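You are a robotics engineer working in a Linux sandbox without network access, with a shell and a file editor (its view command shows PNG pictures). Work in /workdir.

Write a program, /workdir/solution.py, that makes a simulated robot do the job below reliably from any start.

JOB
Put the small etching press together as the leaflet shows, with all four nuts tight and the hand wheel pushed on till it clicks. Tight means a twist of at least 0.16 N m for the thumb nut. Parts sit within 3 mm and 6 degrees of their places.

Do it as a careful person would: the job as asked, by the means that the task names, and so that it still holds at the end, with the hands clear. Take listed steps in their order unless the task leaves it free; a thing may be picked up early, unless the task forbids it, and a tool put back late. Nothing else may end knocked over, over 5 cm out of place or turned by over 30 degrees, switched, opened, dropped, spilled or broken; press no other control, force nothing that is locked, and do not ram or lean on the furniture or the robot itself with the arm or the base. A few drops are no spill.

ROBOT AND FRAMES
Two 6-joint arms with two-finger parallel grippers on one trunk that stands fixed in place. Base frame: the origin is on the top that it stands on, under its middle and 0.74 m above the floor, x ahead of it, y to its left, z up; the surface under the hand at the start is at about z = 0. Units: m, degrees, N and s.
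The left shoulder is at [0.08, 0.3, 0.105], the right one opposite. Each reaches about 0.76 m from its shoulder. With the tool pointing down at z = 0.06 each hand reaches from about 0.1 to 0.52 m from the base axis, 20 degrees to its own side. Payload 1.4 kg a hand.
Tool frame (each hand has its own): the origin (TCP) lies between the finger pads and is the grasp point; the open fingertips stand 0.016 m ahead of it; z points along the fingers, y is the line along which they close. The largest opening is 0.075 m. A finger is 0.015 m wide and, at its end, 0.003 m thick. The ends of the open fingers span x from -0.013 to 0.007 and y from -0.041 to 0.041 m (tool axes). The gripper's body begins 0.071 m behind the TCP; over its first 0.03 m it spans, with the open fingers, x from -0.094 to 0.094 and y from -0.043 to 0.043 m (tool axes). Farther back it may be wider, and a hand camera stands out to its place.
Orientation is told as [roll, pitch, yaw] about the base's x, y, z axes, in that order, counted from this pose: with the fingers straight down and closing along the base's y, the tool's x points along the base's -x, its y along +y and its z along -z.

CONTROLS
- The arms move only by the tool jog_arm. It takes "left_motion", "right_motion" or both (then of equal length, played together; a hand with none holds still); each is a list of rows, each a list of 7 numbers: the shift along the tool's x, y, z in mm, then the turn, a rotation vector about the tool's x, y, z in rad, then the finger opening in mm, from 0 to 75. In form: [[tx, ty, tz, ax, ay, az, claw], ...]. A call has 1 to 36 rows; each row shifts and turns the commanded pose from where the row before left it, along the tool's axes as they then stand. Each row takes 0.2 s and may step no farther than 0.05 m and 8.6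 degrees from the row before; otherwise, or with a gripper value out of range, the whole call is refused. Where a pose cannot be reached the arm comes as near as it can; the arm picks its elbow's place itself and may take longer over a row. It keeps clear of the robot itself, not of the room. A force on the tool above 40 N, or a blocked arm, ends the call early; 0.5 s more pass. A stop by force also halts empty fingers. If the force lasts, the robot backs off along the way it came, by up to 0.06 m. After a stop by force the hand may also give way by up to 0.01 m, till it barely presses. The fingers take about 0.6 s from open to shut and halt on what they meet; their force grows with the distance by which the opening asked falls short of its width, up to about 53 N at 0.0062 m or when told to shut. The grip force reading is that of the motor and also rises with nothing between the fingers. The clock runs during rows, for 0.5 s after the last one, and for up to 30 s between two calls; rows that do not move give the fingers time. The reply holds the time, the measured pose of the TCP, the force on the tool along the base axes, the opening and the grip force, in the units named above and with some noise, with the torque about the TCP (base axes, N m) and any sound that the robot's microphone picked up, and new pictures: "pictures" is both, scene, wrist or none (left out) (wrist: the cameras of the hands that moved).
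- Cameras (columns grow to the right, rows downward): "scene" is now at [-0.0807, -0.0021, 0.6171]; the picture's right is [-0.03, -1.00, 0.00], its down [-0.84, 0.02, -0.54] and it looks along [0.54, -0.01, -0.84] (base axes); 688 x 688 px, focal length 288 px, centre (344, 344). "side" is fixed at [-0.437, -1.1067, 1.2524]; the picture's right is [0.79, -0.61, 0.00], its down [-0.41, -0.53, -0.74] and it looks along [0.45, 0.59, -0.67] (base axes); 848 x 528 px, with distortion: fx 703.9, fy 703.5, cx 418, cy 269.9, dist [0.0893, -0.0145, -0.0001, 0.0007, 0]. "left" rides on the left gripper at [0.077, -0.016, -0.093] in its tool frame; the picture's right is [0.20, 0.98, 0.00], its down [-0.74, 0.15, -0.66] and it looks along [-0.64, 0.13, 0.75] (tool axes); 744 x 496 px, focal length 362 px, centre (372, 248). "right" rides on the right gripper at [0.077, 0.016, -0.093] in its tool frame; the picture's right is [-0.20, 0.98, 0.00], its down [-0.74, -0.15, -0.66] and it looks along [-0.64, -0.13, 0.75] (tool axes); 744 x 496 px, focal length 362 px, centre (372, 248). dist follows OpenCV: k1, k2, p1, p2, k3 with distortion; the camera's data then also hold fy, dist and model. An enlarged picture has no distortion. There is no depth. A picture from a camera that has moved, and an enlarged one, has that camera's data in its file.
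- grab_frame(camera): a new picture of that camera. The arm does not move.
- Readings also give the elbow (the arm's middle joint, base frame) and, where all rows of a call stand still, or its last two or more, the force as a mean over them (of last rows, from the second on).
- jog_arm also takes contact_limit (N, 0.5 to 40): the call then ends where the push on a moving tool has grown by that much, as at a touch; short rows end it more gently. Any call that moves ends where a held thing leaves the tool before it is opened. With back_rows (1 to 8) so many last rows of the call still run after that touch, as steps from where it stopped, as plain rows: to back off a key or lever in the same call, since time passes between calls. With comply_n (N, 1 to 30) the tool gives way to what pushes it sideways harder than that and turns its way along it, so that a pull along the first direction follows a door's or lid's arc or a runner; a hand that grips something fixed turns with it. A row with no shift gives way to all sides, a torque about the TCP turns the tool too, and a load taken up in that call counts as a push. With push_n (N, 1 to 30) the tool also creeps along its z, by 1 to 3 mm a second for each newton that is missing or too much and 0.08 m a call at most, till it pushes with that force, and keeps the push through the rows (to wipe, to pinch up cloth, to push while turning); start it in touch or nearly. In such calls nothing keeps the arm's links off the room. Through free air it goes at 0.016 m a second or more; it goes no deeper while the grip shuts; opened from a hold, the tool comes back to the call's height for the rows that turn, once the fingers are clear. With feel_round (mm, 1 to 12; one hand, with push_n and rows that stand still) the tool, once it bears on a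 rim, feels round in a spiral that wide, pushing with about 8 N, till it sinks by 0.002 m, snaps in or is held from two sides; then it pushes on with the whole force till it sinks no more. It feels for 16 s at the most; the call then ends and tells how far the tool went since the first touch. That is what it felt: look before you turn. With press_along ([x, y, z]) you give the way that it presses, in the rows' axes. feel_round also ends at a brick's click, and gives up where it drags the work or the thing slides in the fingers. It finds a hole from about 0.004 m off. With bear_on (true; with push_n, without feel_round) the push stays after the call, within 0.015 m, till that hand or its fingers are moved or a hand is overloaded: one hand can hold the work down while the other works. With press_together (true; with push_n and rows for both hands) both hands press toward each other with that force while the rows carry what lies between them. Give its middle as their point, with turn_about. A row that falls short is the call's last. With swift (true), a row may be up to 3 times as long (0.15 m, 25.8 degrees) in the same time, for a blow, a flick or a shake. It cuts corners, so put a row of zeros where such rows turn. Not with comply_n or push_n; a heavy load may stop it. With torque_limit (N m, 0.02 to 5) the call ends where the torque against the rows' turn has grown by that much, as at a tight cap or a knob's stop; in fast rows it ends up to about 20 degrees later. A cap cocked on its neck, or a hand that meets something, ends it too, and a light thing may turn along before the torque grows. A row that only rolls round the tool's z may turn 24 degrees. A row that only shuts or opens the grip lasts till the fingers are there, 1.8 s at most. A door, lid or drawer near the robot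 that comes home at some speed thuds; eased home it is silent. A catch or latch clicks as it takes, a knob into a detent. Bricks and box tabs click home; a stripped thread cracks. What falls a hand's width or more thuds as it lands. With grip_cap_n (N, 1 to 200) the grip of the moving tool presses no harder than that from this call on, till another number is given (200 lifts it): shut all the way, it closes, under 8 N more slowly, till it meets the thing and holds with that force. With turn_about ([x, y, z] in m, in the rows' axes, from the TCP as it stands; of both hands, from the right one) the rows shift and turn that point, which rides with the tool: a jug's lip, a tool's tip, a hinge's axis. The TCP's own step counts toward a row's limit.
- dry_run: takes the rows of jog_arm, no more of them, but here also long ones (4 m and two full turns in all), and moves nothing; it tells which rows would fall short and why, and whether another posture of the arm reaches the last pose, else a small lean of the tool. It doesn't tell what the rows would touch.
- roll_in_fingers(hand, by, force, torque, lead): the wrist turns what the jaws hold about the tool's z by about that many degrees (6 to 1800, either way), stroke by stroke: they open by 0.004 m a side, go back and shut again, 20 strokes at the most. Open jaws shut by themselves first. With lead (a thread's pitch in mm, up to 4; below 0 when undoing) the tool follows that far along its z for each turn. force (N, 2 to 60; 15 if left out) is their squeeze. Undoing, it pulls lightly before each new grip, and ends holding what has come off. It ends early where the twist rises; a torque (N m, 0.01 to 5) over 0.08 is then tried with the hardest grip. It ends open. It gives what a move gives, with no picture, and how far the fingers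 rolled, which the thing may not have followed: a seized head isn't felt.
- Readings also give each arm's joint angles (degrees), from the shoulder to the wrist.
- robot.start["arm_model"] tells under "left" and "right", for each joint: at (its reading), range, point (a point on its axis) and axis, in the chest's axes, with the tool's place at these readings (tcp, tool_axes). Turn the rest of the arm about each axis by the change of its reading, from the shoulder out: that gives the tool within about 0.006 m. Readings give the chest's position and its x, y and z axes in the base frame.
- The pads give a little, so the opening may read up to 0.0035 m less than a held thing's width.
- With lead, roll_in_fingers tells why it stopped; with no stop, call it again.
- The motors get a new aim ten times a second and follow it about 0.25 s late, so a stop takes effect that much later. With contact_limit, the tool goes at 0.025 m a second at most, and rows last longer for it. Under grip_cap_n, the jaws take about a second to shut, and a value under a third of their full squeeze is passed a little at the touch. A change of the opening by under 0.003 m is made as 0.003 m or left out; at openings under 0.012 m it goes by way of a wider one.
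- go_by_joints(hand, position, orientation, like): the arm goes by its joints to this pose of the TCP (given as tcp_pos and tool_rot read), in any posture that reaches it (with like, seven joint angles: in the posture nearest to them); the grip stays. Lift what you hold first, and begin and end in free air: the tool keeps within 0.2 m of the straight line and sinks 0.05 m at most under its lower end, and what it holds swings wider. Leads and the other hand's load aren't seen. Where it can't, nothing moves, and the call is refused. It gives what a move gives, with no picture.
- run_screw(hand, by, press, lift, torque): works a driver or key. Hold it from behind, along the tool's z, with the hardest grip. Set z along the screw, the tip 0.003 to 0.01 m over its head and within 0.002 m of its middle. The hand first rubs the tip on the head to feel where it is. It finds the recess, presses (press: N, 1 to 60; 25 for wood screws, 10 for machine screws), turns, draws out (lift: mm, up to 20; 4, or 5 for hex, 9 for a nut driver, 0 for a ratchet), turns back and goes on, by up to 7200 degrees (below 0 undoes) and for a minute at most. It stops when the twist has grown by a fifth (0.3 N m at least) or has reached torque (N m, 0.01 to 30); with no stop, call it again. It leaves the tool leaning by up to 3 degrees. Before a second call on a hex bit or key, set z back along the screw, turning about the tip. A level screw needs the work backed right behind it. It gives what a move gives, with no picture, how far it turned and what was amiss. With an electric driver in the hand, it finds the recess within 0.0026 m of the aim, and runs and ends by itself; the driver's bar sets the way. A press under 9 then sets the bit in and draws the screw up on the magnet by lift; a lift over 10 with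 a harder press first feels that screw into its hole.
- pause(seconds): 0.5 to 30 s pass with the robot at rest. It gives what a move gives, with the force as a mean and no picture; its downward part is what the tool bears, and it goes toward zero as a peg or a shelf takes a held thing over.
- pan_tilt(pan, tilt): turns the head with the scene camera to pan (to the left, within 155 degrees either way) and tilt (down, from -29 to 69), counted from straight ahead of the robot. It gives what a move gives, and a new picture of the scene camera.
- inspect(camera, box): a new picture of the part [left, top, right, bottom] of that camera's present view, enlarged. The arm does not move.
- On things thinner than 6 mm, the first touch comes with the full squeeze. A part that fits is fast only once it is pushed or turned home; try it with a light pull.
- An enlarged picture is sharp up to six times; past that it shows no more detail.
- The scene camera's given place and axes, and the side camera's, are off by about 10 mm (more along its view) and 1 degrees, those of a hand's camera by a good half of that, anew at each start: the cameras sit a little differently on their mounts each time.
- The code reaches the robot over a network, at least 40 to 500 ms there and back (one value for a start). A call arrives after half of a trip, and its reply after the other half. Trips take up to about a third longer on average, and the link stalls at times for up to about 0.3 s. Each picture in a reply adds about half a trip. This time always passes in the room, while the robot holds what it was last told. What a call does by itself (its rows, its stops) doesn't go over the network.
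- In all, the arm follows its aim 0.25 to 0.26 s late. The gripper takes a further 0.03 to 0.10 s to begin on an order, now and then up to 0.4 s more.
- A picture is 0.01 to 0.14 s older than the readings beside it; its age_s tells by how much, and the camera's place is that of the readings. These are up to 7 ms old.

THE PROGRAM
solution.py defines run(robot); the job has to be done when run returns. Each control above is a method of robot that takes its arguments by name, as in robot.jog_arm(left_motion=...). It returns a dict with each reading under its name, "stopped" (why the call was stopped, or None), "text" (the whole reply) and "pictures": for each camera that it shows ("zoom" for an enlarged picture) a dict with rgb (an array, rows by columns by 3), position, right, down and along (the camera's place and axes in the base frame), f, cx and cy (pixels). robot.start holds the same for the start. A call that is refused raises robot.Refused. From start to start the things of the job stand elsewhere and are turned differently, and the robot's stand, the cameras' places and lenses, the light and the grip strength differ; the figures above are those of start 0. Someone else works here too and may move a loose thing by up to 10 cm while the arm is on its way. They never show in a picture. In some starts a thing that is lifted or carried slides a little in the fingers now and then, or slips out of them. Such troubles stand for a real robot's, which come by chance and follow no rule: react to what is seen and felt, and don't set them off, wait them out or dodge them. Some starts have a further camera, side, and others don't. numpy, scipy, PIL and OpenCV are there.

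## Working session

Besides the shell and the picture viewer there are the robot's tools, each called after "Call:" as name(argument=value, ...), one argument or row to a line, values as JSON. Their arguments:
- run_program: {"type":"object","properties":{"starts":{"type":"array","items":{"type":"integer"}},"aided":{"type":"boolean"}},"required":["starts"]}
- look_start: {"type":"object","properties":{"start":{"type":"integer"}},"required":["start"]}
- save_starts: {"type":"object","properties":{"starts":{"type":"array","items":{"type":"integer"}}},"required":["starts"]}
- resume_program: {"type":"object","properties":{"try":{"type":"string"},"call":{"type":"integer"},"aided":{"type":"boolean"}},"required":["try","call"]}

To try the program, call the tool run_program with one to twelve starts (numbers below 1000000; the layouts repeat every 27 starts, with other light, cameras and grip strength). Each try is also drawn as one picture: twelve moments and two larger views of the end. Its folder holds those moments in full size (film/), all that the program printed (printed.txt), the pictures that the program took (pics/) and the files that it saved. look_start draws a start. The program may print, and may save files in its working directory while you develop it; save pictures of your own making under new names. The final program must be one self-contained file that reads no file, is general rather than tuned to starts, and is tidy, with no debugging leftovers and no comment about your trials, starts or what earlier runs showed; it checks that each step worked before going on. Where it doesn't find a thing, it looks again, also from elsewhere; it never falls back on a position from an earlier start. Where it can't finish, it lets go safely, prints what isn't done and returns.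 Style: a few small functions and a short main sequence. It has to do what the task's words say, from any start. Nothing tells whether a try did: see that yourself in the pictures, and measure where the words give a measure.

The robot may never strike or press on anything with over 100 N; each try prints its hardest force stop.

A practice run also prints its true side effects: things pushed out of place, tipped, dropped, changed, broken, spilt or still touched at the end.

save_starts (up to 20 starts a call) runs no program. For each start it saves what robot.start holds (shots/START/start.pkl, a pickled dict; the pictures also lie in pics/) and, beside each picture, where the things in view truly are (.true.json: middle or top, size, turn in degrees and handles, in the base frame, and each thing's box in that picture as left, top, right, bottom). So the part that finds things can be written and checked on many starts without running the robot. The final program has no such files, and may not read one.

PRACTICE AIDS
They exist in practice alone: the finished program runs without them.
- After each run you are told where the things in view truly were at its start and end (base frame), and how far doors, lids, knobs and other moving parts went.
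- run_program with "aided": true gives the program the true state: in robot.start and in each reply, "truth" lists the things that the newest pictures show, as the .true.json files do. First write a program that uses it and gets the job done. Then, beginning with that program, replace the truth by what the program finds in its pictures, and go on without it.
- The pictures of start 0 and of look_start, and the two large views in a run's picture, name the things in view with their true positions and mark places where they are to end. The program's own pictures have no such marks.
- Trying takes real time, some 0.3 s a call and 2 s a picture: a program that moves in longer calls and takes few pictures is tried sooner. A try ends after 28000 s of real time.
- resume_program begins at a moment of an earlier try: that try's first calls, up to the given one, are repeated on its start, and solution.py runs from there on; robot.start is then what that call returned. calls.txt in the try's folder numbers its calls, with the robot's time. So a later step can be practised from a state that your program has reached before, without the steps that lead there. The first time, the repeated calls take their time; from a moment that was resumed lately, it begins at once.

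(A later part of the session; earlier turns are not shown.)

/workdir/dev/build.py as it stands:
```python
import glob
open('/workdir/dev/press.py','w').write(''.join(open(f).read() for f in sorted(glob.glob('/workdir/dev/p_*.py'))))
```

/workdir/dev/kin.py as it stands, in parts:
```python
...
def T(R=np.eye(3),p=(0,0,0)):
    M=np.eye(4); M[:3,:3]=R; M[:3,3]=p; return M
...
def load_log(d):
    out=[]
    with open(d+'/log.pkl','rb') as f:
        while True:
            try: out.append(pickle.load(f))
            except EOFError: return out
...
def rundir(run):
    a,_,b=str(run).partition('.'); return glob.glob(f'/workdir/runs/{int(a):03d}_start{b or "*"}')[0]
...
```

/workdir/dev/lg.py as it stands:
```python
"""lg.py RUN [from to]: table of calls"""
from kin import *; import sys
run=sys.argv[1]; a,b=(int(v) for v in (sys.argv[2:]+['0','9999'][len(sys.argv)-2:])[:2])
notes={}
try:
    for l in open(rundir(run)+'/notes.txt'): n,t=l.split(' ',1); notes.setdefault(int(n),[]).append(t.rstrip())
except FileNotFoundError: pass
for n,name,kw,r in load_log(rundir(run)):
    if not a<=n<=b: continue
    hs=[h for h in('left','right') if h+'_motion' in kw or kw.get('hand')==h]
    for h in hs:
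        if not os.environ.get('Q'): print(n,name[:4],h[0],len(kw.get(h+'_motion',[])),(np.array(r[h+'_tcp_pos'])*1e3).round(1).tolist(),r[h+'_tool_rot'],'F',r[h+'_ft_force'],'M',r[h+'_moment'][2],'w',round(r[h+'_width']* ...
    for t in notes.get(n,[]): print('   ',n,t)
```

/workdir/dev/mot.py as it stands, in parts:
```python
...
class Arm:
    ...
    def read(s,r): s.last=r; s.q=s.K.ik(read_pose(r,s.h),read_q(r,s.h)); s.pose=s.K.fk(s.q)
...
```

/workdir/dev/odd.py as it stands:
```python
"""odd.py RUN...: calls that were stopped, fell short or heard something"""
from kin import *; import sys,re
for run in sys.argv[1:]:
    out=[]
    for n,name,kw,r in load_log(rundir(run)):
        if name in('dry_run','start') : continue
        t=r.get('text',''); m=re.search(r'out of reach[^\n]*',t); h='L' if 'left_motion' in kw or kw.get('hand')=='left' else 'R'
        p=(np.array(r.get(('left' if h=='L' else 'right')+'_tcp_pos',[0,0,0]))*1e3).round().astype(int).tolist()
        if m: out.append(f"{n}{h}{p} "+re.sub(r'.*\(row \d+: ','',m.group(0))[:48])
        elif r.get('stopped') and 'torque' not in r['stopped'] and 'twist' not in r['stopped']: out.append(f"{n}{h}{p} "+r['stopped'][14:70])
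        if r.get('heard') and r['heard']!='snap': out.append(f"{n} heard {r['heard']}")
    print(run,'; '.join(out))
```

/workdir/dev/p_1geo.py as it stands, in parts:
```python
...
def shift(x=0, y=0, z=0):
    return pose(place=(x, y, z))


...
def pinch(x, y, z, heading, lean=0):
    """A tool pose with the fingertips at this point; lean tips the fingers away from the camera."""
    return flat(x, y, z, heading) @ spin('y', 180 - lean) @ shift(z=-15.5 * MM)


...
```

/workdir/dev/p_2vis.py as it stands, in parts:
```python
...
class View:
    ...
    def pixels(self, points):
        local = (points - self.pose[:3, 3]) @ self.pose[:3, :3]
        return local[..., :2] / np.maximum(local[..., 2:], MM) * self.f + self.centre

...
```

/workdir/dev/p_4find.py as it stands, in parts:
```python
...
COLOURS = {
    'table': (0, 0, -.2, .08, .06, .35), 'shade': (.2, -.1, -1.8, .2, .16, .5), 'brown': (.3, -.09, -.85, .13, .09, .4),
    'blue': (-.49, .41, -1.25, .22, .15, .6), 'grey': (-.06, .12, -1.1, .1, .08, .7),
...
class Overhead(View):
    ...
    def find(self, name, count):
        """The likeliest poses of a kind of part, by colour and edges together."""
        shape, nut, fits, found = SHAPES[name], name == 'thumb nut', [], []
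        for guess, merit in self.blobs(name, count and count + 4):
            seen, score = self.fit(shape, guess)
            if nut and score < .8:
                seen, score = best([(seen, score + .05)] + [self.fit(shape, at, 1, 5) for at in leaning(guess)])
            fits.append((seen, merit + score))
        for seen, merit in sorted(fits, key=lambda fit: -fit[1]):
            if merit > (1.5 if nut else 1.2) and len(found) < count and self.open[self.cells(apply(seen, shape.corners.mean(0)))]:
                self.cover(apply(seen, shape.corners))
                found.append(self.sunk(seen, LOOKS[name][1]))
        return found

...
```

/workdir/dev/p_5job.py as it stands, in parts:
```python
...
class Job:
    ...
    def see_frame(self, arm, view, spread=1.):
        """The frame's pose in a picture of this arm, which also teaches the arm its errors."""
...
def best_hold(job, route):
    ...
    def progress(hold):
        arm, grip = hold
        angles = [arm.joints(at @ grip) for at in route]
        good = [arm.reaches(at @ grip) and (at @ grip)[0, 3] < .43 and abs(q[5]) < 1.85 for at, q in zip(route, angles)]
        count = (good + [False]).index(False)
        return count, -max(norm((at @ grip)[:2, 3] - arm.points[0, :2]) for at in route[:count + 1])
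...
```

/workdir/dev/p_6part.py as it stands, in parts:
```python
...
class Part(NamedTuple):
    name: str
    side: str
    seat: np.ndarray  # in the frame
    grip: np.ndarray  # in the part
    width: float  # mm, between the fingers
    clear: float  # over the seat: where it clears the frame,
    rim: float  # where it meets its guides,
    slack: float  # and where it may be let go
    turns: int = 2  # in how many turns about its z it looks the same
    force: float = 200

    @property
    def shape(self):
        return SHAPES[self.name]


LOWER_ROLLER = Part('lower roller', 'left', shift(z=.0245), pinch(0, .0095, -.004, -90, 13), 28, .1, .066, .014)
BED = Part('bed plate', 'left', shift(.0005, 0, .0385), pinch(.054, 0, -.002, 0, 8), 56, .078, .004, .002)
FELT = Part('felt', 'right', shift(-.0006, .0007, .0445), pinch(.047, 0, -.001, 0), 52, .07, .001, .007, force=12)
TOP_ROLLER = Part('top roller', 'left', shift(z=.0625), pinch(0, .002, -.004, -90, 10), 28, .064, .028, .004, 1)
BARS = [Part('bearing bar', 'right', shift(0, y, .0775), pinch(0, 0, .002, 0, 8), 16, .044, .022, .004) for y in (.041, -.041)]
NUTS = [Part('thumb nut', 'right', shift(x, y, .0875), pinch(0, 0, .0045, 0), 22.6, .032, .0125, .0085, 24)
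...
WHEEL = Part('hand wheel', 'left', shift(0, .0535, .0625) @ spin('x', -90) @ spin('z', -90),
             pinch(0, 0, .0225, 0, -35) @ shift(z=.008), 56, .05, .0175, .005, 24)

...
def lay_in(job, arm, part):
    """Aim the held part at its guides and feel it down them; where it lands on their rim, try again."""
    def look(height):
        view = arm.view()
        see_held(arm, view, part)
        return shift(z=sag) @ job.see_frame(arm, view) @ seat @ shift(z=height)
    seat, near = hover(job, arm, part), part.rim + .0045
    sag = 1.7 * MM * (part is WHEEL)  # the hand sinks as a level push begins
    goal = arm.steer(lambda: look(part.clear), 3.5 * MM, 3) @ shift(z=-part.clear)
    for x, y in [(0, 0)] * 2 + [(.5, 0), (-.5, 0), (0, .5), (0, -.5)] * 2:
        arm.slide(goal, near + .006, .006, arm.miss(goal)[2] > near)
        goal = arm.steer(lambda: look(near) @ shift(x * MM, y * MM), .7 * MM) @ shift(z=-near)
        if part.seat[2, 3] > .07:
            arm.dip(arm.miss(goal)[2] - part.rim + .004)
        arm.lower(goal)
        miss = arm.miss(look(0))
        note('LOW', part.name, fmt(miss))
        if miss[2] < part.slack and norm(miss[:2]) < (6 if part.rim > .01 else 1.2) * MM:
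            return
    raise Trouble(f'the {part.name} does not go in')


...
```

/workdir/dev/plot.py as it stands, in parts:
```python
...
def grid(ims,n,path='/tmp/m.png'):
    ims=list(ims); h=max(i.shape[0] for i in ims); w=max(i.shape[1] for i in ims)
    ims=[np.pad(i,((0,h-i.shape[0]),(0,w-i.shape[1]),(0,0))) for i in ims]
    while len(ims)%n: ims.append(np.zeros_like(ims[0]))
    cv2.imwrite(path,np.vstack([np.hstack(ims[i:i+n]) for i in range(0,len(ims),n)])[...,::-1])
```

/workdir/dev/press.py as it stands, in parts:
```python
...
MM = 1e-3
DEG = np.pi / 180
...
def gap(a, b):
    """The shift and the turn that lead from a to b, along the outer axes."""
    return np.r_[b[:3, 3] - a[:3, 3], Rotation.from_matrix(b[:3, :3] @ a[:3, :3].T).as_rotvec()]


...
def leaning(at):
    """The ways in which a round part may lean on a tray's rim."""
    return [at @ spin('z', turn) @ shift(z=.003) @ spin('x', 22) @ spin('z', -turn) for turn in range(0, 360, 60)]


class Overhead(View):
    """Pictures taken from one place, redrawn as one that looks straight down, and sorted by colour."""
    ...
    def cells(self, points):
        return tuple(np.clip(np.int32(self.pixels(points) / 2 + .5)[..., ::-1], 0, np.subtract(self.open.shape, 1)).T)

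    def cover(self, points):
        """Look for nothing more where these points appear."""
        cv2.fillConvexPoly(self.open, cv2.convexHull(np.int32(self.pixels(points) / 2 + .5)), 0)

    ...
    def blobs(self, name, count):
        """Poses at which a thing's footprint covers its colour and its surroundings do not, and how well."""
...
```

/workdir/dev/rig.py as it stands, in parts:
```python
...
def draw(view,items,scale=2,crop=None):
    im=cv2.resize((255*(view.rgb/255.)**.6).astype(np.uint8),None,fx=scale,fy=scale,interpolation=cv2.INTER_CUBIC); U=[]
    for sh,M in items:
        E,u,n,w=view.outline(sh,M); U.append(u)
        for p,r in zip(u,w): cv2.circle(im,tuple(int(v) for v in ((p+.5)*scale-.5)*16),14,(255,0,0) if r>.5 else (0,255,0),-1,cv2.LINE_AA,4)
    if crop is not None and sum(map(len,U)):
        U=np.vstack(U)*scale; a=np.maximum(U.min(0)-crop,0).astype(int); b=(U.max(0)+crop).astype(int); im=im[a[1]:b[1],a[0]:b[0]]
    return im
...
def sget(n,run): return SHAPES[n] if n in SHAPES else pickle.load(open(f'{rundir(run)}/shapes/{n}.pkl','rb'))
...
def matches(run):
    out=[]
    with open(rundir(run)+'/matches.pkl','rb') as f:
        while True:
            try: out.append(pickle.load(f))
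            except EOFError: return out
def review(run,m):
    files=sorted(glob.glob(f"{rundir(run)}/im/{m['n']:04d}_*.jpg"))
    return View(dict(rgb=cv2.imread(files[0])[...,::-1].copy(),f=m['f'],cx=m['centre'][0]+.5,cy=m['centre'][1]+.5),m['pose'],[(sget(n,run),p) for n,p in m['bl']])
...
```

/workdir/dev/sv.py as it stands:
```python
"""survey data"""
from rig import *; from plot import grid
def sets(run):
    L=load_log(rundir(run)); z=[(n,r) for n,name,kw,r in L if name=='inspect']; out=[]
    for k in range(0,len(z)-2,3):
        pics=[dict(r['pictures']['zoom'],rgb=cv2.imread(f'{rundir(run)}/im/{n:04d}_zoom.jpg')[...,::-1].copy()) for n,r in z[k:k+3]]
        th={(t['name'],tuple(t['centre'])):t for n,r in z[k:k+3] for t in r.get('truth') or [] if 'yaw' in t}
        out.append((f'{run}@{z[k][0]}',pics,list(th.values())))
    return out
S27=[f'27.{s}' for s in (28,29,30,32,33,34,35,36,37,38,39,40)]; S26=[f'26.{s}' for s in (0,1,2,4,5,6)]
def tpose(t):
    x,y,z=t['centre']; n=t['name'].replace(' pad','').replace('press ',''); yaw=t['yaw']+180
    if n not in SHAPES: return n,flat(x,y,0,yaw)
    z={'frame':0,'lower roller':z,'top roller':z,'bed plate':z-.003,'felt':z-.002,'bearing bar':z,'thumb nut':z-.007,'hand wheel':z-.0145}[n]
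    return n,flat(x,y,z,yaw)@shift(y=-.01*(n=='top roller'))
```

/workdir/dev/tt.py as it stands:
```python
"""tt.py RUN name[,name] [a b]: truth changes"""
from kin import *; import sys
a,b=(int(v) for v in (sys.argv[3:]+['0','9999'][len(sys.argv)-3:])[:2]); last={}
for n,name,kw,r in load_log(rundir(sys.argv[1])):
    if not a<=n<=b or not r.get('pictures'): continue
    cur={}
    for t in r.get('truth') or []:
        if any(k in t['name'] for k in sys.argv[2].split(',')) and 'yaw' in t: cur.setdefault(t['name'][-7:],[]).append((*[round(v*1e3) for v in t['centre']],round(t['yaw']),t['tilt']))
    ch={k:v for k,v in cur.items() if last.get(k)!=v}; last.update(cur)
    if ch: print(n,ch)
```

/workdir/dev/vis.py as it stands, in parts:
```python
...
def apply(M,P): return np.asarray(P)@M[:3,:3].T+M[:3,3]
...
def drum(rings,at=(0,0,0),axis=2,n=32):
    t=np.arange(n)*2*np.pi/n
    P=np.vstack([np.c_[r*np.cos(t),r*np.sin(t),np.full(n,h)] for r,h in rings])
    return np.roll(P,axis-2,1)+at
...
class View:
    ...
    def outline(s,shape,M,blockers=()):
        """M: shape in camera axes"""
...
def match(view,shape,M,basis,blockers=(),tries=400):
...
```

```bash
cd /workdir/dev; Q=1 python3 lg.py 30.63 291 556 | grep -v "match\|follow\|LOWER" | cut -c1-120 | grep -B1 "LOW\|HELD\|TROUBLE\|SEAT" | grep -v "^--"
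```

```text
    291 SEAT top roller [-0.5 -1.8 -0.5 | 1.1 -0.0 0.2] 0.86 [([0.192, -0.01, 0.063], -179.0, 90)] [([0.193, -0.019, 0.0
    306 GRASP bearing bar [-1.8 0.4 -0.5 | 0.0 0.7 -0.3]
    309 HELD [-2.5 -0.5 -0.1 | 0.2 -0.6 -0.3]
    318 STEER [0.1 0.3 1.4 | -0.6 -0.7 0.3]
    321 LOW bearing bar [-2.0 0.5 20.5 | 1.2 0.6 -0.1]
    329 STEER [0.2 0.4 0.5 | 0.3 -1.1 -0.0]
    332 LOW bearing bar [-0.5 -0.2 19.7 | 0.6 -0.8 0.3]
    344 STEER [0.2 0.0 -2.4 | -0.0 -0.9 0.2]
    347 LOW bearing bar [1.2 -0.1 19.1 | 0.5 -1.6 0.2]
    357 STEER [0.0 -0.4 -1.6 | -0.2 -0.7 0.0]
    360 LOW bearing bar [-0.3 -0.6 19.7 | 0.8 -0.6 0.5]
    370 STEER [0.3 0.6 -0.5 | 0.5 0.7 -0.1]
    373 LOW bearing bar [-0.1 1.4 20.6 | 1.0 -0.1 0.2]
    383 STEER [-0.3 -0.1 -1.1 | 0.6 0.0 0.1]
    386 LOW bearing bar [-0.0 -0.7 20.0 | 0.8 -0.4 0.2]
    402 STEER [0.1 -0.6 -0.1 | -0.1 0.1 0.1]
    405 LOW bearing bar [2.2 3.6 20.3 | 1.4 -0.4 0.1]
    419 STEER [0.4 0.2 1.1 | -0.2 -0.2 -0.2]
    422 LOW bearing bar [-0.6 -0.9 19.9 | 0.9 -0.7 0.3]
    430 STEER [-0.2 0.2 -1.0 | 0.2 -0.1 0.1]
    433 LOW bearing bar [-0.2 0.6 19.9 | 0.8 -0.5 0.1]
    457 STEER [-0.6 0.0 -1.8 | -0.5 -1.3 -0.1]
    460 LOW bearing bar [-1.3 2.0 20.5 | 0.8 -0.3 0.2]
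    460 TROUBLE the bearing bar does not go in
    485 STEER [-0.4 -0.5 0.2 | -0.1 -0.0 -0.3]
    488 LOW bearing bar [-0.4 -0.9 20.8 | 0.6 -0.6 0.9]
    494 STEER [0.3 -0.3 -1.1 | 0.3 -0.7 0.4]
    497 LOW bearing bar [0.7 -0.3 19.3 | 0.6 -1.2 0.3]
    501 STEER [-0.3 0.2 -0.8 | -0.1 -0.3 0.0]
    504 LOW bearing bar [-0.0 0.5 20.2 | 1.1 -0.3 -0.3]
    510 STEER [0.0 -0.4 0.3 | -0.1 0.1 0.2]
    513 LOW bearing bar [-0.2 -0.5 20.2 | 0.7 -0.5 0.3]
    521 STEER [0.2 0.1 -1.0 | -0.5 -0.4 0.1]
    524 LOW bearing bar [0.0 0.3 19.5 | 0.7 -0.8 0.3]
    530 STEER [-0.3 0.3 0.1 | 0.2 0.2 -0.1]
    533 LOW bearing bar [0.0 -0.1 19.9 | 0.9 -0.2 -0.1]
    543 STEER [0.1 0.1 -1.0 | -0.3 -0.9 0.2]
    548 LOW bearing bar [1.8 0.4 -0.5 | 0.6 -0.2 -0.3]
    553 SEAT bearing bar [-0.1 1.0 -0.4 | 0.8 0.2 0.2] 0.9 [([0.192, 0.023, 0.078], -179.0, 0), ([0.44, -0.22, 0.016], -
```

```bash
cd /workdir/runs; for s in 030_start{59,63,64,65,66,67} 028_start{2,5,6,7,8,9}; do python3 - $s <<'E'
import sys,re
out=[];k=0
for l in open(sys.argv[1]+'/notes.txt'):
    m=re.match(r'\d+ LOW (bearing bar|thumb nut) \[(.*?) \|',l)
    if m:
        k+=1; v=[float(x) for x in m.group(2).split()]
        if v[2]<9: out.append(f"{m.group(1)[0]}{k}x({m.group(2)})"); k=0
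print(sys.argv[1][2:],' '.join(out))
E
done
```

```text
0_start59 b1x(1.7 -0.1 -0.7) b1x(0.3 0.7 -0.5) t1x(0.3 -0.1 5.5) t1x(-0.4 -0.2 5.8) t1x(0.0 0.0 6.4) t1x(0.3 -0.1 6.5)
0_start63 b17x(1.8 0.4 -0.5) b2x(0.2 0.2 0.0) t1x(1.0 -0.1 4.6) t1x(-0.2 -0.1 5.5) t3x(1.0 0.1 5.2) t1x(0.9 -0.2 5.6)
0_start64 b1x(-0.8 -0.1 1.2) b1x(0.2 -0.8 0.6) t1x(0.4 0.1 5.8) t2x(0.7 -0.4 5.8) t1x(-0.3 0.2 6.7) t1x(-0.0 0.1 6.9)
0_start65 b3x(0.9 0.7 -0.8) b1x(0.3 -0.8 0.5) t1x(-0.1 0.2 6.1) t1x(0.4 -0.2 5.6) t1x(0.3 0.2 6.5) t1x(0.4 -0.2 6.6)
0_start66 b1x(1.1 0.3 -0.9) b1x(0.6 -0.7 -0.5) t1x(-0.3 0.1 6.6) t1x(-0.7 0.2 6.6) t1x(0.3 0.3 6.4) t1x(-0.1 0.0 6.8)
0_start67 b3x(1.5 -0.2 -0.8) b1x(0.4 -0.9 -0.2) t1x(0.5 -0.1 5.6) t1x(-0.5 -0.1 6.2) t1x(0.3 0.1 6.4) t1x(0.2 -0.1 6.4)
8_start2 b1x(0.7 0.8 -0.7) b1x(0.1 -0.1 0.2) t1x(-0.0 0.0 5.6) t1x(-0.6 -0.0 6.3) t1x(-0.1 0.1 6.4) t1x(0.2 -0.1 6.9)
8_start5 b4x(0.8 -0.1 -0.8) b1x(0.1 -0.1 -0.2) t1x(0.2 -0.4 5.4) t1x(0.1 -0.2 5.5) t1x(0.1 0.1 6.6) t1x(0.3 -0.2 6.8)
8_start6 b1x(0.5 0.6 -0.7) b1x(0.1 0.7 1.3) t1x(0.1 -0.0 5.8) t1x(-0.7 -0.2 6.4) t1x(-0.2 0.2 6.9) t1x(0.2 -0.1 6.7)
8_start7 b1x(0.7 0.5 -0.1) b1x(0.4 0.5 -0.5) t2x(0.2 -0.1 5.9) t1x(0.2 0.1 5.2) t1x(0.5 0.1 5.9) t1x(0.5 -0.4 6.3)
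8_start8 b1x(1.1 0.5 -0.7) b1x(0.1 0.7 -0.3) t1x(0.2 0.1 5.9) t1x(-0.6 -0.1 6.2) t1x(-0.0 0.1 6.8) t1x(0.0 -0.1 7.0)
8_start9 b2x(1.2 -0.0 -1.0) b1x(0.1 0.5 -0.2) t1x(0.2 0.2 6.0) t1x(-0.4 0.2 6.4) t1x(-0.6 0.2 7.3) t1x(-0.1 0.1 7.0)
```

```bash
cd /workdir/dev; cat > zm.py <<'E'
"""zm.py RUN x0 y0 x1 y1 scale n...: cropped overlays"""
from rig import *; from plot import grid
run=sys.argv[1]; x0,y0,x1,y1,sc=map(int,sys.argv[2:7]); M=matches(run); ims=[]
for n in map(int,sys.argv[7:]):
    ms=[m for m in M if m['n']==n]; print(n,[(m['shape'],round(m['out'][1],2)) for m in ms])
    im=np.ascontiguousarray(draw(review(run,ms[-1]),[],sc))
    for m in ms:
        E,u,_,w=review(run,m).outline(sget(m['shape'],run),m['out'][0])
        for p,r in zip(u,w): cv2.circle(im,tuple(int(v) for v in ((p+.5)*sc-.5)*16),18,(255,0,0) if r>.5 else (0,255,0),-1,cv2.LINE_AA,4)
    ims.append(np.ascontiguousarray(im[y0*sc:y1*sc,x0*sc:x1*sc]))
grid(ims,int(os.environ.get('C',2)))
E
python3 zm.py 30.63 200 90 560 420 2 533 $(grep "LOW bear" ../runs/030_start63/notes.txt | sed -n 18p | cut -d' ' -f1)
```

```text
533 [('bearing bar', np.float64(0.78)), ('shape16', np.float64(0.91))]
581 [('bearing bar', np.float64(0.82)), ('shape18', np.float64(0.77))]
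```

View /tmp/m.png

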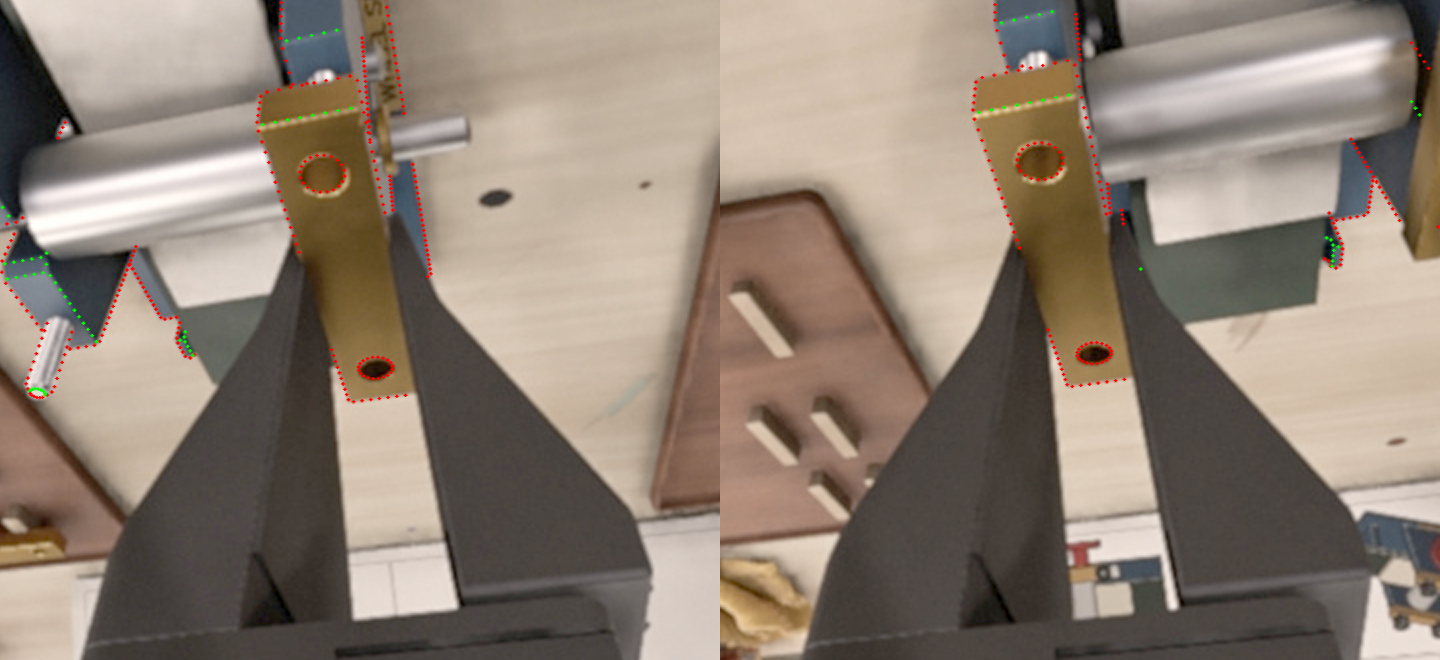

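```bash
cd /workdir/dev; cat > slid.py <<'E'
"""slid.py RUN...: held-part matches that jumped"""
from rig import *
for run in sys.argv[1:]:
    out=[]; low=[]
    for m in matches(run):
        if m['tries']==200 and len(m['ways'])==6 and m['f']<500:
            d=gap(m['at'],m['out'][0]); a=np.arccos(np.clip(m['at'][:3,2]@m['out'][0][:3,2],-1,1))/DEG
            if norm(d[:3])>.0025 or a>3 or m['out'][1]<.5: out.append(f"{m['n']}:{m['shape'][:6]} {norm(d[:3])*1e3:.1f}mm {a:.0f}d s{m['out'][1]:.2f}")
    print(run,'; '.join(out))
E
python3 slid.py 28.2 28.5 28.6 28.7 28.8 28.9 30.59 30.63 30.64 30.65 30.66 30.67 | cut -c1-600; python3 odd.py 26.0 26.1 26.2 26.4 26.5 26.6 | cut -c1-500
```

```text
28.2 
28.5 123:bed pl 2.8mm 2d s0.94
28.6 117:lower  1.8mm 1d s0.39; 139:bed pl 2.5mm 1d s0.93
28.7 105:lower  1.7mm 1d s0.41
28.8 152:lower  2.0mm 1d s0.40
28.9 105:lower  1.8mm 0d s0.40
30.59 120:bed pl 3.0mm 0d s0.93
30.63 127:lower  1.7mm 1d s0.47
30.64 171:lower  1.1mm 0d s0.43
30.65 788:thumb  5.7mm 2d s0.18; 788:thumb  6.0mm 1d s0.23; 788:thumb  9.2mm 1d s0.23; 788:thumb  5.2mm 1d s0.21; 788:thumb  1.0mm 0d s0.18; 788:thumb  6.1mm 1d s0.34; 788:thumb  5.9mm 2d s0.23; 788:thumb  5.3mm 1d s0.23; 788:thumb  34.5mm 1d s0.34; 788:thumb  22.5mm 3d s0.21; 788:thumb  23.2mm 1d s0.33; 788:thumb  23.7mm 2d s0.24; 788:thumb  15.1mm 6d s0.77; 788:thumb  28.1mm 1d s0.43; 788:thumb  8.0mm 3d s0.66; 788:thumb  9.2mm 1d s0.53; 788:thumb  5.9mm 1d s0.58; 788:thumb  5.3mm 1d s0.57; 788:thumb  9.8mm 1d s0.25; 788:thumb  14.4mm 1d s0.28; 788:thumb  14.6mm 1d s0.36; 788:thumb  21.6mm 3
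30.66 169:lower  0.2mm 0d s0.44; 193:bed pl 2.8mm 0d s0.91; 294:top ro 2.6mm 1d s0.80; 661:thumb  31.3mm 3d s0.28; 661:thumb  4.9mm 1d s0.29; 661:thumb  34.3mm 4d s0.21; 661:thumb  30.0mm 4d s0.15; 661:thumb  30.6mm 3d s0.22; 661:thumb  30.4mm 2d s0.29; 661:thumb  15.2mm 1d s0.27; 661:thumb  20.0mm 2d s0.25; 661:thumb  22.3mm 1d s0.30; 661:thumb  18.1mm 3d s0.25; 661:thumb  13.7mm 3d s0.28; 661:thumb  15.7mm 1d s0.34; 661:thumb  1.0mm 1d s0.24; 661:thumb  3.6mm 2d s0.29; 661:thumb  17.8mm 1d s0.30; 661:thumb  8.9mm 2d s0.22; 661:thumb  4.6mm 1d s0.27; 661:thumb  7.6mm 3d s0.25; 663:thumb  8.5m
30.67 113:lower  1.9mm 0d s0.45; 137:bed pl 2.8mm 1d s0.92
26.0 116L[452, 369, 136]  7 (left hand): the held thing left the tool; the comman
26.1 
26.2 1208R[188, -273, 60] the arm would meet the robot's body; short by 0.
26.4 26R[202, -2, 28]  1 (right hand): the force on the tool passed its limit ; 796R[172, 31, 112] the arm can't take that pose from this posture; 
26.5 
26.6 
```

```bash
cd /workdir/runs; for s in 65 66; do grep -h "SURVEY" 030_start$s/notes.txt | sed "s/.*\] [0-9] {/{/; s/\.0//g; s/'bed.*'thumb/'thumb/" | cut -c1-200 | tail -n 5; grep SURVEY 030_start$s/notes.txt | cut -d' ' -f1 | tr '\n' ' '; echo; done; cd ../dev; python3 tt.py 30.65 thumb 440 810 | cut -c1-200 | grep -v ", 9[0-9], \|, 10[0-9], " | head -20; ls ../runs/030_start66/im | awk -F_ '$1>640 && $1<670' | tr '\n' ' '
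```

```text
{'thumb nut': [[279, -283], [176, -353], [279, -358], [365, -364]], 'top roller': [[267, 355]]}
{'thumb nut': [[289, -275], [184, -339], [287, -345], [373, -350]], 'top roller': [[275, 369]]}
{'hand wheel': [[111, -157]], 'thumb nut': [[274, -346], [360, -351]]}
{'hand wheel': [[110, -158]]}
{'hand wheel': [[110, -158]]}
12 68 472 780 786 
{'thumb nut': [[444, -244], [386, -268]], 'top roller': [[334, 292]]}
{'thumb nut': [[424, -250], [365, -275]], 'top roller': [[314, 286]]}
{'thumb nut': [[428, -243], [370, -268]], 'top roller': [[318, 293]]}
{'hand wheel': [[203, -323]]}
{'hand wheel': [[203, -323]]}
12 66 135 653 659 
0641_right.jpg 0646_right.jpg 0650_scene.jpg 0651_zoom.jpg 0652_zoom.jpg 0653_zoom.jpg 0656_scene.jpg 0657_zoom.jpg 0658_zoom.jpg 0659_zoom.jpg 0661_left.jpg 0663_left.jpg 0665_left.jpg 0667_left.jpg 0669_left.jpg 
```

```bash
cd /workdir/dev; cat > ov.py <<'E'
"""ov.py RUN n: overhead of the three tiles that end at call n, with truth of nuts"""
from rig import *; from plot import grid
def table_of(run,n):
    L={k:r for k,_,_,r in load_log(rundir(run)) if n-2<=k<=n}; V=[]; T={}
    for k,r in L.items():
        p=dict(r['pictures']['zoom']); p['rgb']=cv2.imread(f'{rundir(run)}/im/{k:04d}_zoom.jpg')[...,::-1].copy(); V.append(View(p))
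        for t in r.get('truth') or []: T[t['name'],tuple(t['centre'])]=t
    return Overhead(V),list(T.values())
if __name__=='__main__':
    ims=[]
    for a in sys.argv[1:]:
        run,n=a.split('@'); t,T=table_of(run,int(n)); im=np.ascontiguousarray((255*(t.rgb/255.)**.7).astype(np.uint8))
        for x in T:
            if 'nut' in x['name'] and x['centre'][2]<.05: print(a,x['centre'],x.get('tilt')); cv2.circle(im,tuple(int(v) for v in t.pixels(np.array(x['centre']))),30,(255,0,0),1)
        ims.append(np.ascontiguousarray(im[:,620:]))
    grid(ims,2)
E
python3 ov.py 30.65@780 30.65@786 30.66@653 30.66@659
```

```text
30.65@780 [0.138, -0.437, 0.007] 0
30.65@786 [0.138, -0.437, 0.007] 0
30.66@653 [0.459, -0.402, 0.007] 0
30.66@653 [0.322, -0.402, 0.007] 0
30.66@659 [0.459, -0.402, 0.007] 0
30.66@659 [0.322, -0.402, 0.007] 0
```

View /tmp/m.png

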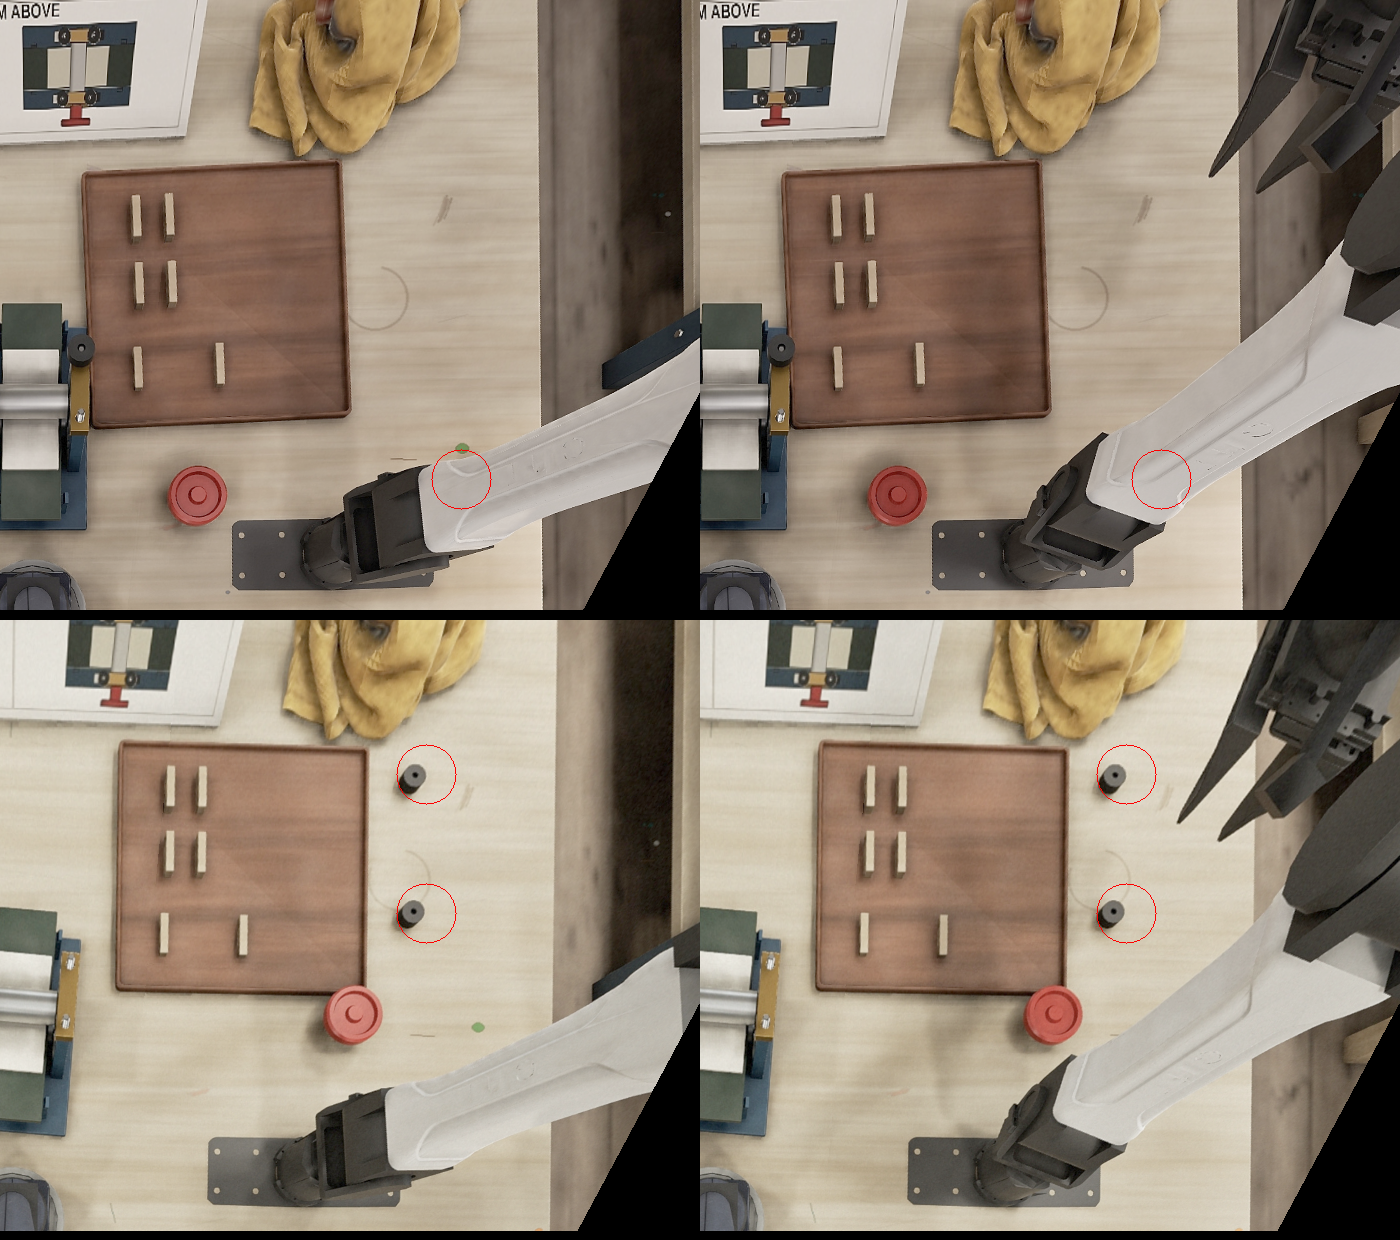

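```bash
cd /workdir/dev; cat > ov2.py <<'E'
from ov import *
from collections import Counter
for a in sys.argv[1:]:
    run,n=a.split('@'); t,T=table_of(run,int(n))
    red, green, blue = np.log(t.smooth[::2, ::2] + 3).transpose(2, 0, 1); tint=np.dstack([red - green, blue - green, (red + green + blue) / 3]); shown=tint[t.open>0]; tint-=np.median(shown[shown[:, 2] > np.quantile(shown[:, 2], .6)], 0)
    for g,m in t.blobs('thumb nut',8):
        seen,sc=t.fit(SHAPES['thumb nut'],g); d=min([norm(np.array(x['centre'][:2])-g[:2,3]) for x in T if 'nut' in x['name'] and x['centre'][2]<.05] or [9])
        c=t.cells(apply(g,MM*np.array(box(range(-7,8,2),range(-7,8,2),(11,)))))
        print(a,(g[:2,3]*1e3).round(),round(m,2),round(sc,2),'TRUE' if d<.025 else '',Counter(t.colours[c].tolist()).most_common(3),np.median(tint[c],0).round(2))
E
python3 ov2.py 30.66@653 30.66@12 30.65@68
```

```text
30.66@653 [287.  43.] 0.86 0.54  [('grey', 64)] [-0.05  0.06 -1.28]
30.66@653 [226.  47.] 0.82 0.6  [('grey', 64)] [-0.04  0.05 -1.33]
30.66@653 [ 317. -381.] 0.65 0.8 TRUE [('grey', 39), ('table', 14), ('shade', 11)] [-0.    0.04 -0.85]
30.66@653 [  93. -348.] 0.64 0.18  [('grey', 64)] [-0.01  0.02 -1.47]
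30.66@653 [  89. -248.] 0.55 0.37  [('grey', 58), ('shade', 4), ('table', 2)] [-0.01  0.03 -1.28]
30.66@653 [ 448. -383.] 0.51 0.74 TRUE [('table', 32), ('shade', 17), ('grey', 15)] [-0.    0.04 -0.76]
30.66@653 [ 111. -350.] 0.5 0.24  [('grey', 59), ('table', 3), ('shade', 2)] [-0.01  0.02 -1.48]
30.66@653 [ 134. -348.] 0.49 0.41  [('shade', 57), ('grey', 7)] [ 0.03 -0.06 -1.63]
30.66@12 [ 441. -242.] 0.72 1.0 TRUE [('grey', 38), ('shade', 16), ('table', 10)] [-0.01  0.06 -0.82]
30.66@12 [ 107. -348.] 0.63 0.32  [('grey', 64)] [-0.    0.02 -1.46]
30.66@12 [ 317. -381.] 0.62 0.82 TRUE [('grey', 32), ('table', 21), ('shade', 11)] [-0.    0.05 -0.8 ]
30.66@12 [ 378. -263.] 0.62 1.0 TRUE [('shade', 33), ('grey', 19), ('table', 12)] [ 0.01  0.03 -1.83]
30.66@12 [  89. -248.] 0.55 0.39  [('grey', 57), ('shade', 5), ('table', 2)] [-0.01  0.03 -1.25]
30.66@12 [  89. -348.] 0.55 0.12  [('grey', 60), ('shade', 3), ('table', 1)] [-0.01  0.02 -1.49]
30.66@12 [297. 206.] 0.53 0.46  [('shade', 56), ('brown', 6), ('table', 1)] [ 0.46 -0.35 -1.9 ]
30.66@12 [ 448. -383.] 0.53 0.74 TRUE [('table', 27), ('grey', 20), ('shade', 17)] [-0.    0.04 -0.78]
30.65@68 [ 175. -352.] 0.88 0.99 TRUE [('grey', 63), ('shade', 1)] [-0.04  0.12 -1.2 ]
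30.65@68 [ 283. -289.] 0.88 1.0 TRUE [('grey', 64)] [-0.04  0.14 -1.13]
30.65@68 [ 279. -359.] 0.85 0.99 TRUE [('grey', 64)] [-0.05  0.13 -1.25]
30.65@68 [ 366. -363.] 0.84 0.99 TRUE [('grey', 63), ('shade', 1)] [-0.05  0.14 -1.21]
30.65@68 [ 317. -134.] 0.65 0.48  [('shade', 54), ('brass', 7), ('brown', 3)] [ 0.58 -0.27 -2.06]
30.65@68 [ 382. -132.] 0.64 0.42  [('shade', 55), ('brass', 5), ('brown', 4)] [ 0.56 -0.32 -2.11]
30.65@68 [232. 267.] 0.56 0.49  [('shade', 59), ('brown', 5)] [ 0.5  -0.31 -1.96]
30.65@68 [ 234. -578.] 0.56 0.3  [('grey', 43), ('blue', 17), ('shade', 3)] [-0.16  0.26 -2.26]
```

```bash
cd /workdir/dev; cat > ov3.py <<'E'
from ov import *
import glob,re
cases=[]
for d in sorted(glob.glob('../runs/0[23][078]_start*')):
    run=f"{int(d[8:11])}.{d.split('start')[1]}"
    if int(d[8:11]) not in (27,28,30): continue
    z=[n for n,name,kw,r in load_log(d) if name=='inspect']
    if len(z)>=3 and os.path.exists(f'{d}/im/{z[2]:04d}_zoom.jpg'): cases.append((run,z[2]))
for tb in eval(sys.argv[1]):
    P.COLOURS['table']=tb; tv=[]; fv=[]; other=[]
    for run,n in cases:
        t,T=table_of(run,n); N=[np.array(x['centre'][:2]) for x in T if 'nut' in x['name']]
        for y in (.3,-.3): t.cover(MM * drum([(45, 0), (45, 150)]) + (.08,y,0))
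        for g,m in t.blobs('thumb nut',8):
            seen,sc=t.fit(SHAPES['thumb nut'],g); d=min([norm(x-g[:2,3]) for x in N])
            if d<.03 and sc<.8: sc=max([sc+.05]+[t.fit(SHAPES['thumb nut'],at,1,5)[1] for at in leaning(g)])
            (tv if d<.03 else fv).append((round(m+sc,2),round(m,2),run,(g[:2,3]*1e3).round().tolist()))
        other.append([round(min([m for g,m in t.blobs(k,c)] or [0]),2) for k,c in (('lower roller',2),('felt',1),('bed plate',1),('frame',1),('tray',2))])
    print(tb,len(cases),len(tv),'\n true',[(float(a),float(b),c) for a,b,c,d in sorted(tv)[:7]],'\n false',[(float(a),float(b),c,d) for a,b,c,d in sorted(fv)[-4:]],'\n other',np.min(other,0))
E
timeout 560 python3 ov3.py "[(0,0,-.2,.08,.06,.35),(0,0,-.15,.08,.06,.25)]"
```

```text
(0, 0, -0.2, 0.08, 0.06, 0.35) 24 90 
 true [(1.32, 0.5299999713897705, '30.66'), (1.44, 0.6200000047683716, '30.66'), (1.5, 0.5699999928474426, '27.36'), (1.57, 0.5799999833106995, '28.9'), (1.61, 0.7099999785423279, '28.7'), (1.62, 0.6200000047683716, '30.66'), (1.66, 0.699999988079071, '27.34')] 
 false [(1.81, 0.8299999833106995, '27.33', [358.0, -434.0]), (1.82, 0.8299999833106995, '27.33', [415.0, -399.0]), (1.86, 0.8700000047683716, '27.33', [219.0, -365.0]), (1.86, 0.8700000047683716, '27.33', [268.0, -401.0])] 
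 other [0.67 0.82 0.71 0.65 0.42]
(0, 0, -0.15, 0.08, 0.06, 0.25) 24 90 
 true [(1.5, 0.5699999928474426, '27.36'), (1.57, 0.5799999833106995, '28.9'), (1.59, 0.7900000214576721, '30.66'), (1.62, 0.7200000286102295, '28.7'), (1.66, 0.699999988079071, '27.34'), (1.72, 0.8199999928474426, '28.5'), (1.73, 0.7300000190734863, '27.36')] 
 false [(1.81, 0.8299999833106995, '27.33', [358.0, -434.0]), (1.81, 0.8299999833106995, '27.33', [415.0, -399.0]), (1.85, 0.8600000143051147, '27.33', [219.0, -365.0]), (1.86, 0.8700000047683716, '27.33', [268.0, -401.0])] 
 other [0.62 0.82 0.71 0.65 0.42]
```

```bash
cd /workdir/dev; python3 - <<'E'
def sub(f,a,b):
    s=open(f).read(); assert s.count(a)==1,(f,a,s.count(a)); open(f,'w').write(s.replace(a,b))
sub('p_4find.py',"'table': (0, 0, -.2, .08, .06, .35)","'table': (0, 0, -.15, .08, .06, .25)")
sub('p_4find.py',"(1.5 if nut else 1.2)","(1.4 if nut else 1.2)")
sub('p_5job.py',"(at @ grip)[0, 3] < .43 and",".15 < (at @ grip)[0, 3] < .43 and")
sub('p_6part.py',"shift(.0005, 0, .0385), pinch(.054, 0, -.002, 0, 8), 56, .078, .004, .002)","shift(z=.0385), pinch(.054, 0, -.002, 0, 8), 56, .078, .004, .002, aim=(.5, 0, 0))")
sub('p_6part.py',"shift(-.0006, .0007, .0445), pinch(.047, 0, -.001, 0), 52, .07, .001, .007, force=12)","shift(z=.0445), pinch(.047, 0, -.001, 0), 52, .07, .001, .007, force=12, aim=(-.6, .7, 0))")
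sub('p_6part.py',"16, .044, .022, .004) for y in (.041, -.041)]","16, .044, .022, .004, aim=(x, 0, 0))\n        for y, x in ((.041, .7), (-.041, .2))]")
sub('p_6part.py',"56, .05, .0175, .005, 24)","56, .05, .0175, .005, 24, aim=(0, 0, 1.7))")
sub('p_6part.py',"    force: float = 200\n","    force: float = 200\n    aim: tuple = (0, 0, 0)  # mm off the seat in the frame, against the way it drifts as it goes in\n")
sub('p_6part.py',"shift(z=sag) @ job.see_frame(arm, view) @ seat","job.see_frame(arm, view) @ shift(*MM * np.array(part.aim)) @ seat")
sub('p_6part.py',"    sag = 1.7 * MM * (part is WHEEL)  # the hand sinks as a level push begins\n","")
sub('p_6part.py',"[(0, 0)] * 2 + [(.5, 0), (-.5, 0), (0, .5), (0, -.5)] * 2","[(0, 0), (0, 0), (.6, 0), (-.6, 0), (0, .5), (0, -.5), (1.1, .3), (-1.1, -.3), (.6, -.5), (-.6, .5)]")
E
python3 build.py; cat sv6.py | head -30; python3 ov3.py "[(0,0,-.15,.08,.06,.25)]" >/dev/null 2>&1 & timeout 500 python3 sv6.py 0 12 2>&1 | cut -c1-200 | tail -14
```

```text
from sv import *
import time
class R:
    def __init__(s,run):
        L=load_log(rundir(run)); s.start=dict(L[0][3]); s.n=0
P.note=lambda *a:None; P.fmt=fmt
for run in (S27+S26)[int(sys.argv[1]):int(sys.argv[2])]:
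    tag,pics,th=sets(run)[0]; t0=time.time(); top=Overhead([View(p) for p in pics]); T=[tpose(t) for t in th]
    job=Job(R(run),[LOWER_ROLLER, BED, FELT, TOP_ROLLER, *BARS, *NUTS, WHEEL])
    for arm in job.arms: top.cover(MM * drum([(45, 0), (45, 150)]) + arm.points[0] * (1, 1, 0))
    find_frame(job,top); job.trays=top.trays(); job.loose=top.parts([p.name for p in job.todo]); ft=[a for n,a in T if n=='frame'][0]
    d=gap(job.frame,ft); tt=[a for n,a in T if n=='top roller'][0]
    print(run,fmt(d),len(job.trays),[len(v) for v in job.loose.values()],round(max(min([norm((a[:2,3]+d[:2]-b[:2,3])) for n,b in T if n==name]+[9]) for name,v in job.loose.items() for a in v)*1e3),round(wrap(yaw_of(tt)-yaw_of(job.loose['top roller'][0]))),sorted([round(float(v[1]),2) for v in top.fits])[::-1][3:5],round(time.time()-t0))
Traceback (most recent call last):
  File "/workdir/dev/sv6.py", line 13, in <module>
    print(run,fmt(d),len(job.trays),[len(v) for v in job.loose.values()],round(max(min([norm((a[:2,3]+d[:2]-b[:2,3])) for n,b in T if n==name]+[9]) for name,v in job.loose.items() for a in v)*1e3),rou
                                                                                                                                                                                                        
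AttributeError: 'Overhead' object has no attribute 'fits'. Did you mean: 'fit'?
```

```bash
cd /workdir/dev; pkill -f ov3.py; sed -i 's/,sorted(\[round(float(v\[1\]),2) for v in top.fits\])\[::-1\]\[3:5\]//' sv6.py; (python3 sv6.py 0 9 > /tmp/a.txt 2>&1 & python3 sv6.py 9 18 > /tmp/b.txt 2>&1; wait); cat /tmp/a.txt /tmp/b.txt | cut -c1-200
```

```text
27.28 [-18.9 -7.2 0.0 | 0.0 0.0 0.8] 2 [1, 1, 1, 2, 1, 4, 1] 8 -1 5
27.29 [9.5 13.4 0.0 | 0.0 0.0 0.4] 2 [1, 1, 1, 2, 1, 4, 1] 7 1 6
27.30 [-4.2 -4.7 0.0 | 0.0 0.0 -1.2] 2 [1, 1, 1, 2, 1, 4, 1] 7 0 6
27.32 [4.6 4.1 0.0 | 0.0 0.0 -0.5] 2 [1, 1, 1, 2, 1, 4, 1] 5 0 5
27.33 [-4.8 -24.3 0.0 | 0.0 0.0 -0.1] 2 [1, 1, 1, 2, 1, 4, 1] 11 0 7
27.34 [11.1 6.1 0.0 | 0.0 0.0 0.6] 2 [1, 1, 1, 2, 1, 4, 1] 5 0 6
27.35 [-5.4 -0.7 0.0 | 0.0 0.0 -0.2] 2 [1, 1, 1, 2, 1, 4, 1] 11 1 5
27.36 [-22.0 4.0 0.0 | 0.0 0.0 0.1] 2 [1, 1, 1, 2, 1, 4, 1] 10 0 6
27.37 [7.0 -3.9 0.0 | 0.0 0.0 0.5] 2 [1, 1, 1, 2, 1, 4, 1] 5 1 6
27.38 [9.0 -16.1 0.0 | 0.0 0.0 0.0] 2 [1, 1, 1, 2, 1, 4, 1] 11 -1 6
27.39 [4.7 -2.1 0.0 | 0.0 0.0 0.6] 2 [1, 1, 1, 2, 1, 4, 1] 6 2 6
27.40 [4.5 14.4 0.0 | 0.0 0.0 0.1] 2 [1, 1, 1, 2, 1, 4, 1] 8 0 6
26.0 [-15.3 -0.2 0.0 | 0.0 0.0 0.2] 2 [1, 1, 1, 2, 1, 4, 1] 16 0 6
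26.1 [-5.6 -22.9 0.0 | 0.0 0.0 -1.1] 2 [1, 1, 1, 2, 1, 4, 1] 12 -1 6
26.2 [-12.6 -6.1 0.0 | 0.0 0.0 0.1] 2 [1, 1, 1, 2, 1, 4, 1] 5 0 6
26.4 [0.5 -13.3 0.0 | 0.0 0.0 -0.6] 2 [1, 1, 1, 2, 1, 4, 1] 9 -2 6
26.5 [-2.9 -4.7 0.0 | 0.0 0.0 0.9] 2 [1, 1, 1, 2, 1, 4, 1] 17 1 6
26.6 [1.5 -0.0 0.0 | 0.0 0.0 -0.9] 2 [1, 1, 1, 2, 1, 4, 1] 6 0 5
```

```bash
cd /workdir; ls runs/030_start59 | head -30; python3 -c "
import cv2; im=cv2.imread('runs/030_start59/film.png'); print(im.shape)"; du -sh runs; df -h /workdir | tail -1
```

```text
__pycache__
calls.txt
film.png
im
log.pkl
matches.pkl
notes.txt
press.py
printed.txt
shapes
solution.py
state_clear_hands.pkl
state_mount1.pkl
state_mount10.pkl
state_mount11.pkl
state_mount2.pkl
state_mount3.pkl
state_mount4.pkl
state_mount5.pkl
state_mount6.pkl
state_mount7.pkl
state_mount8.pkl
state_mount9.pkl
state_place_frame.pkl
state_wake.pkl
(1000, 1280, 3)
1.1G	runs
/dev/vda        252G  2.6G   79G   4% /
```

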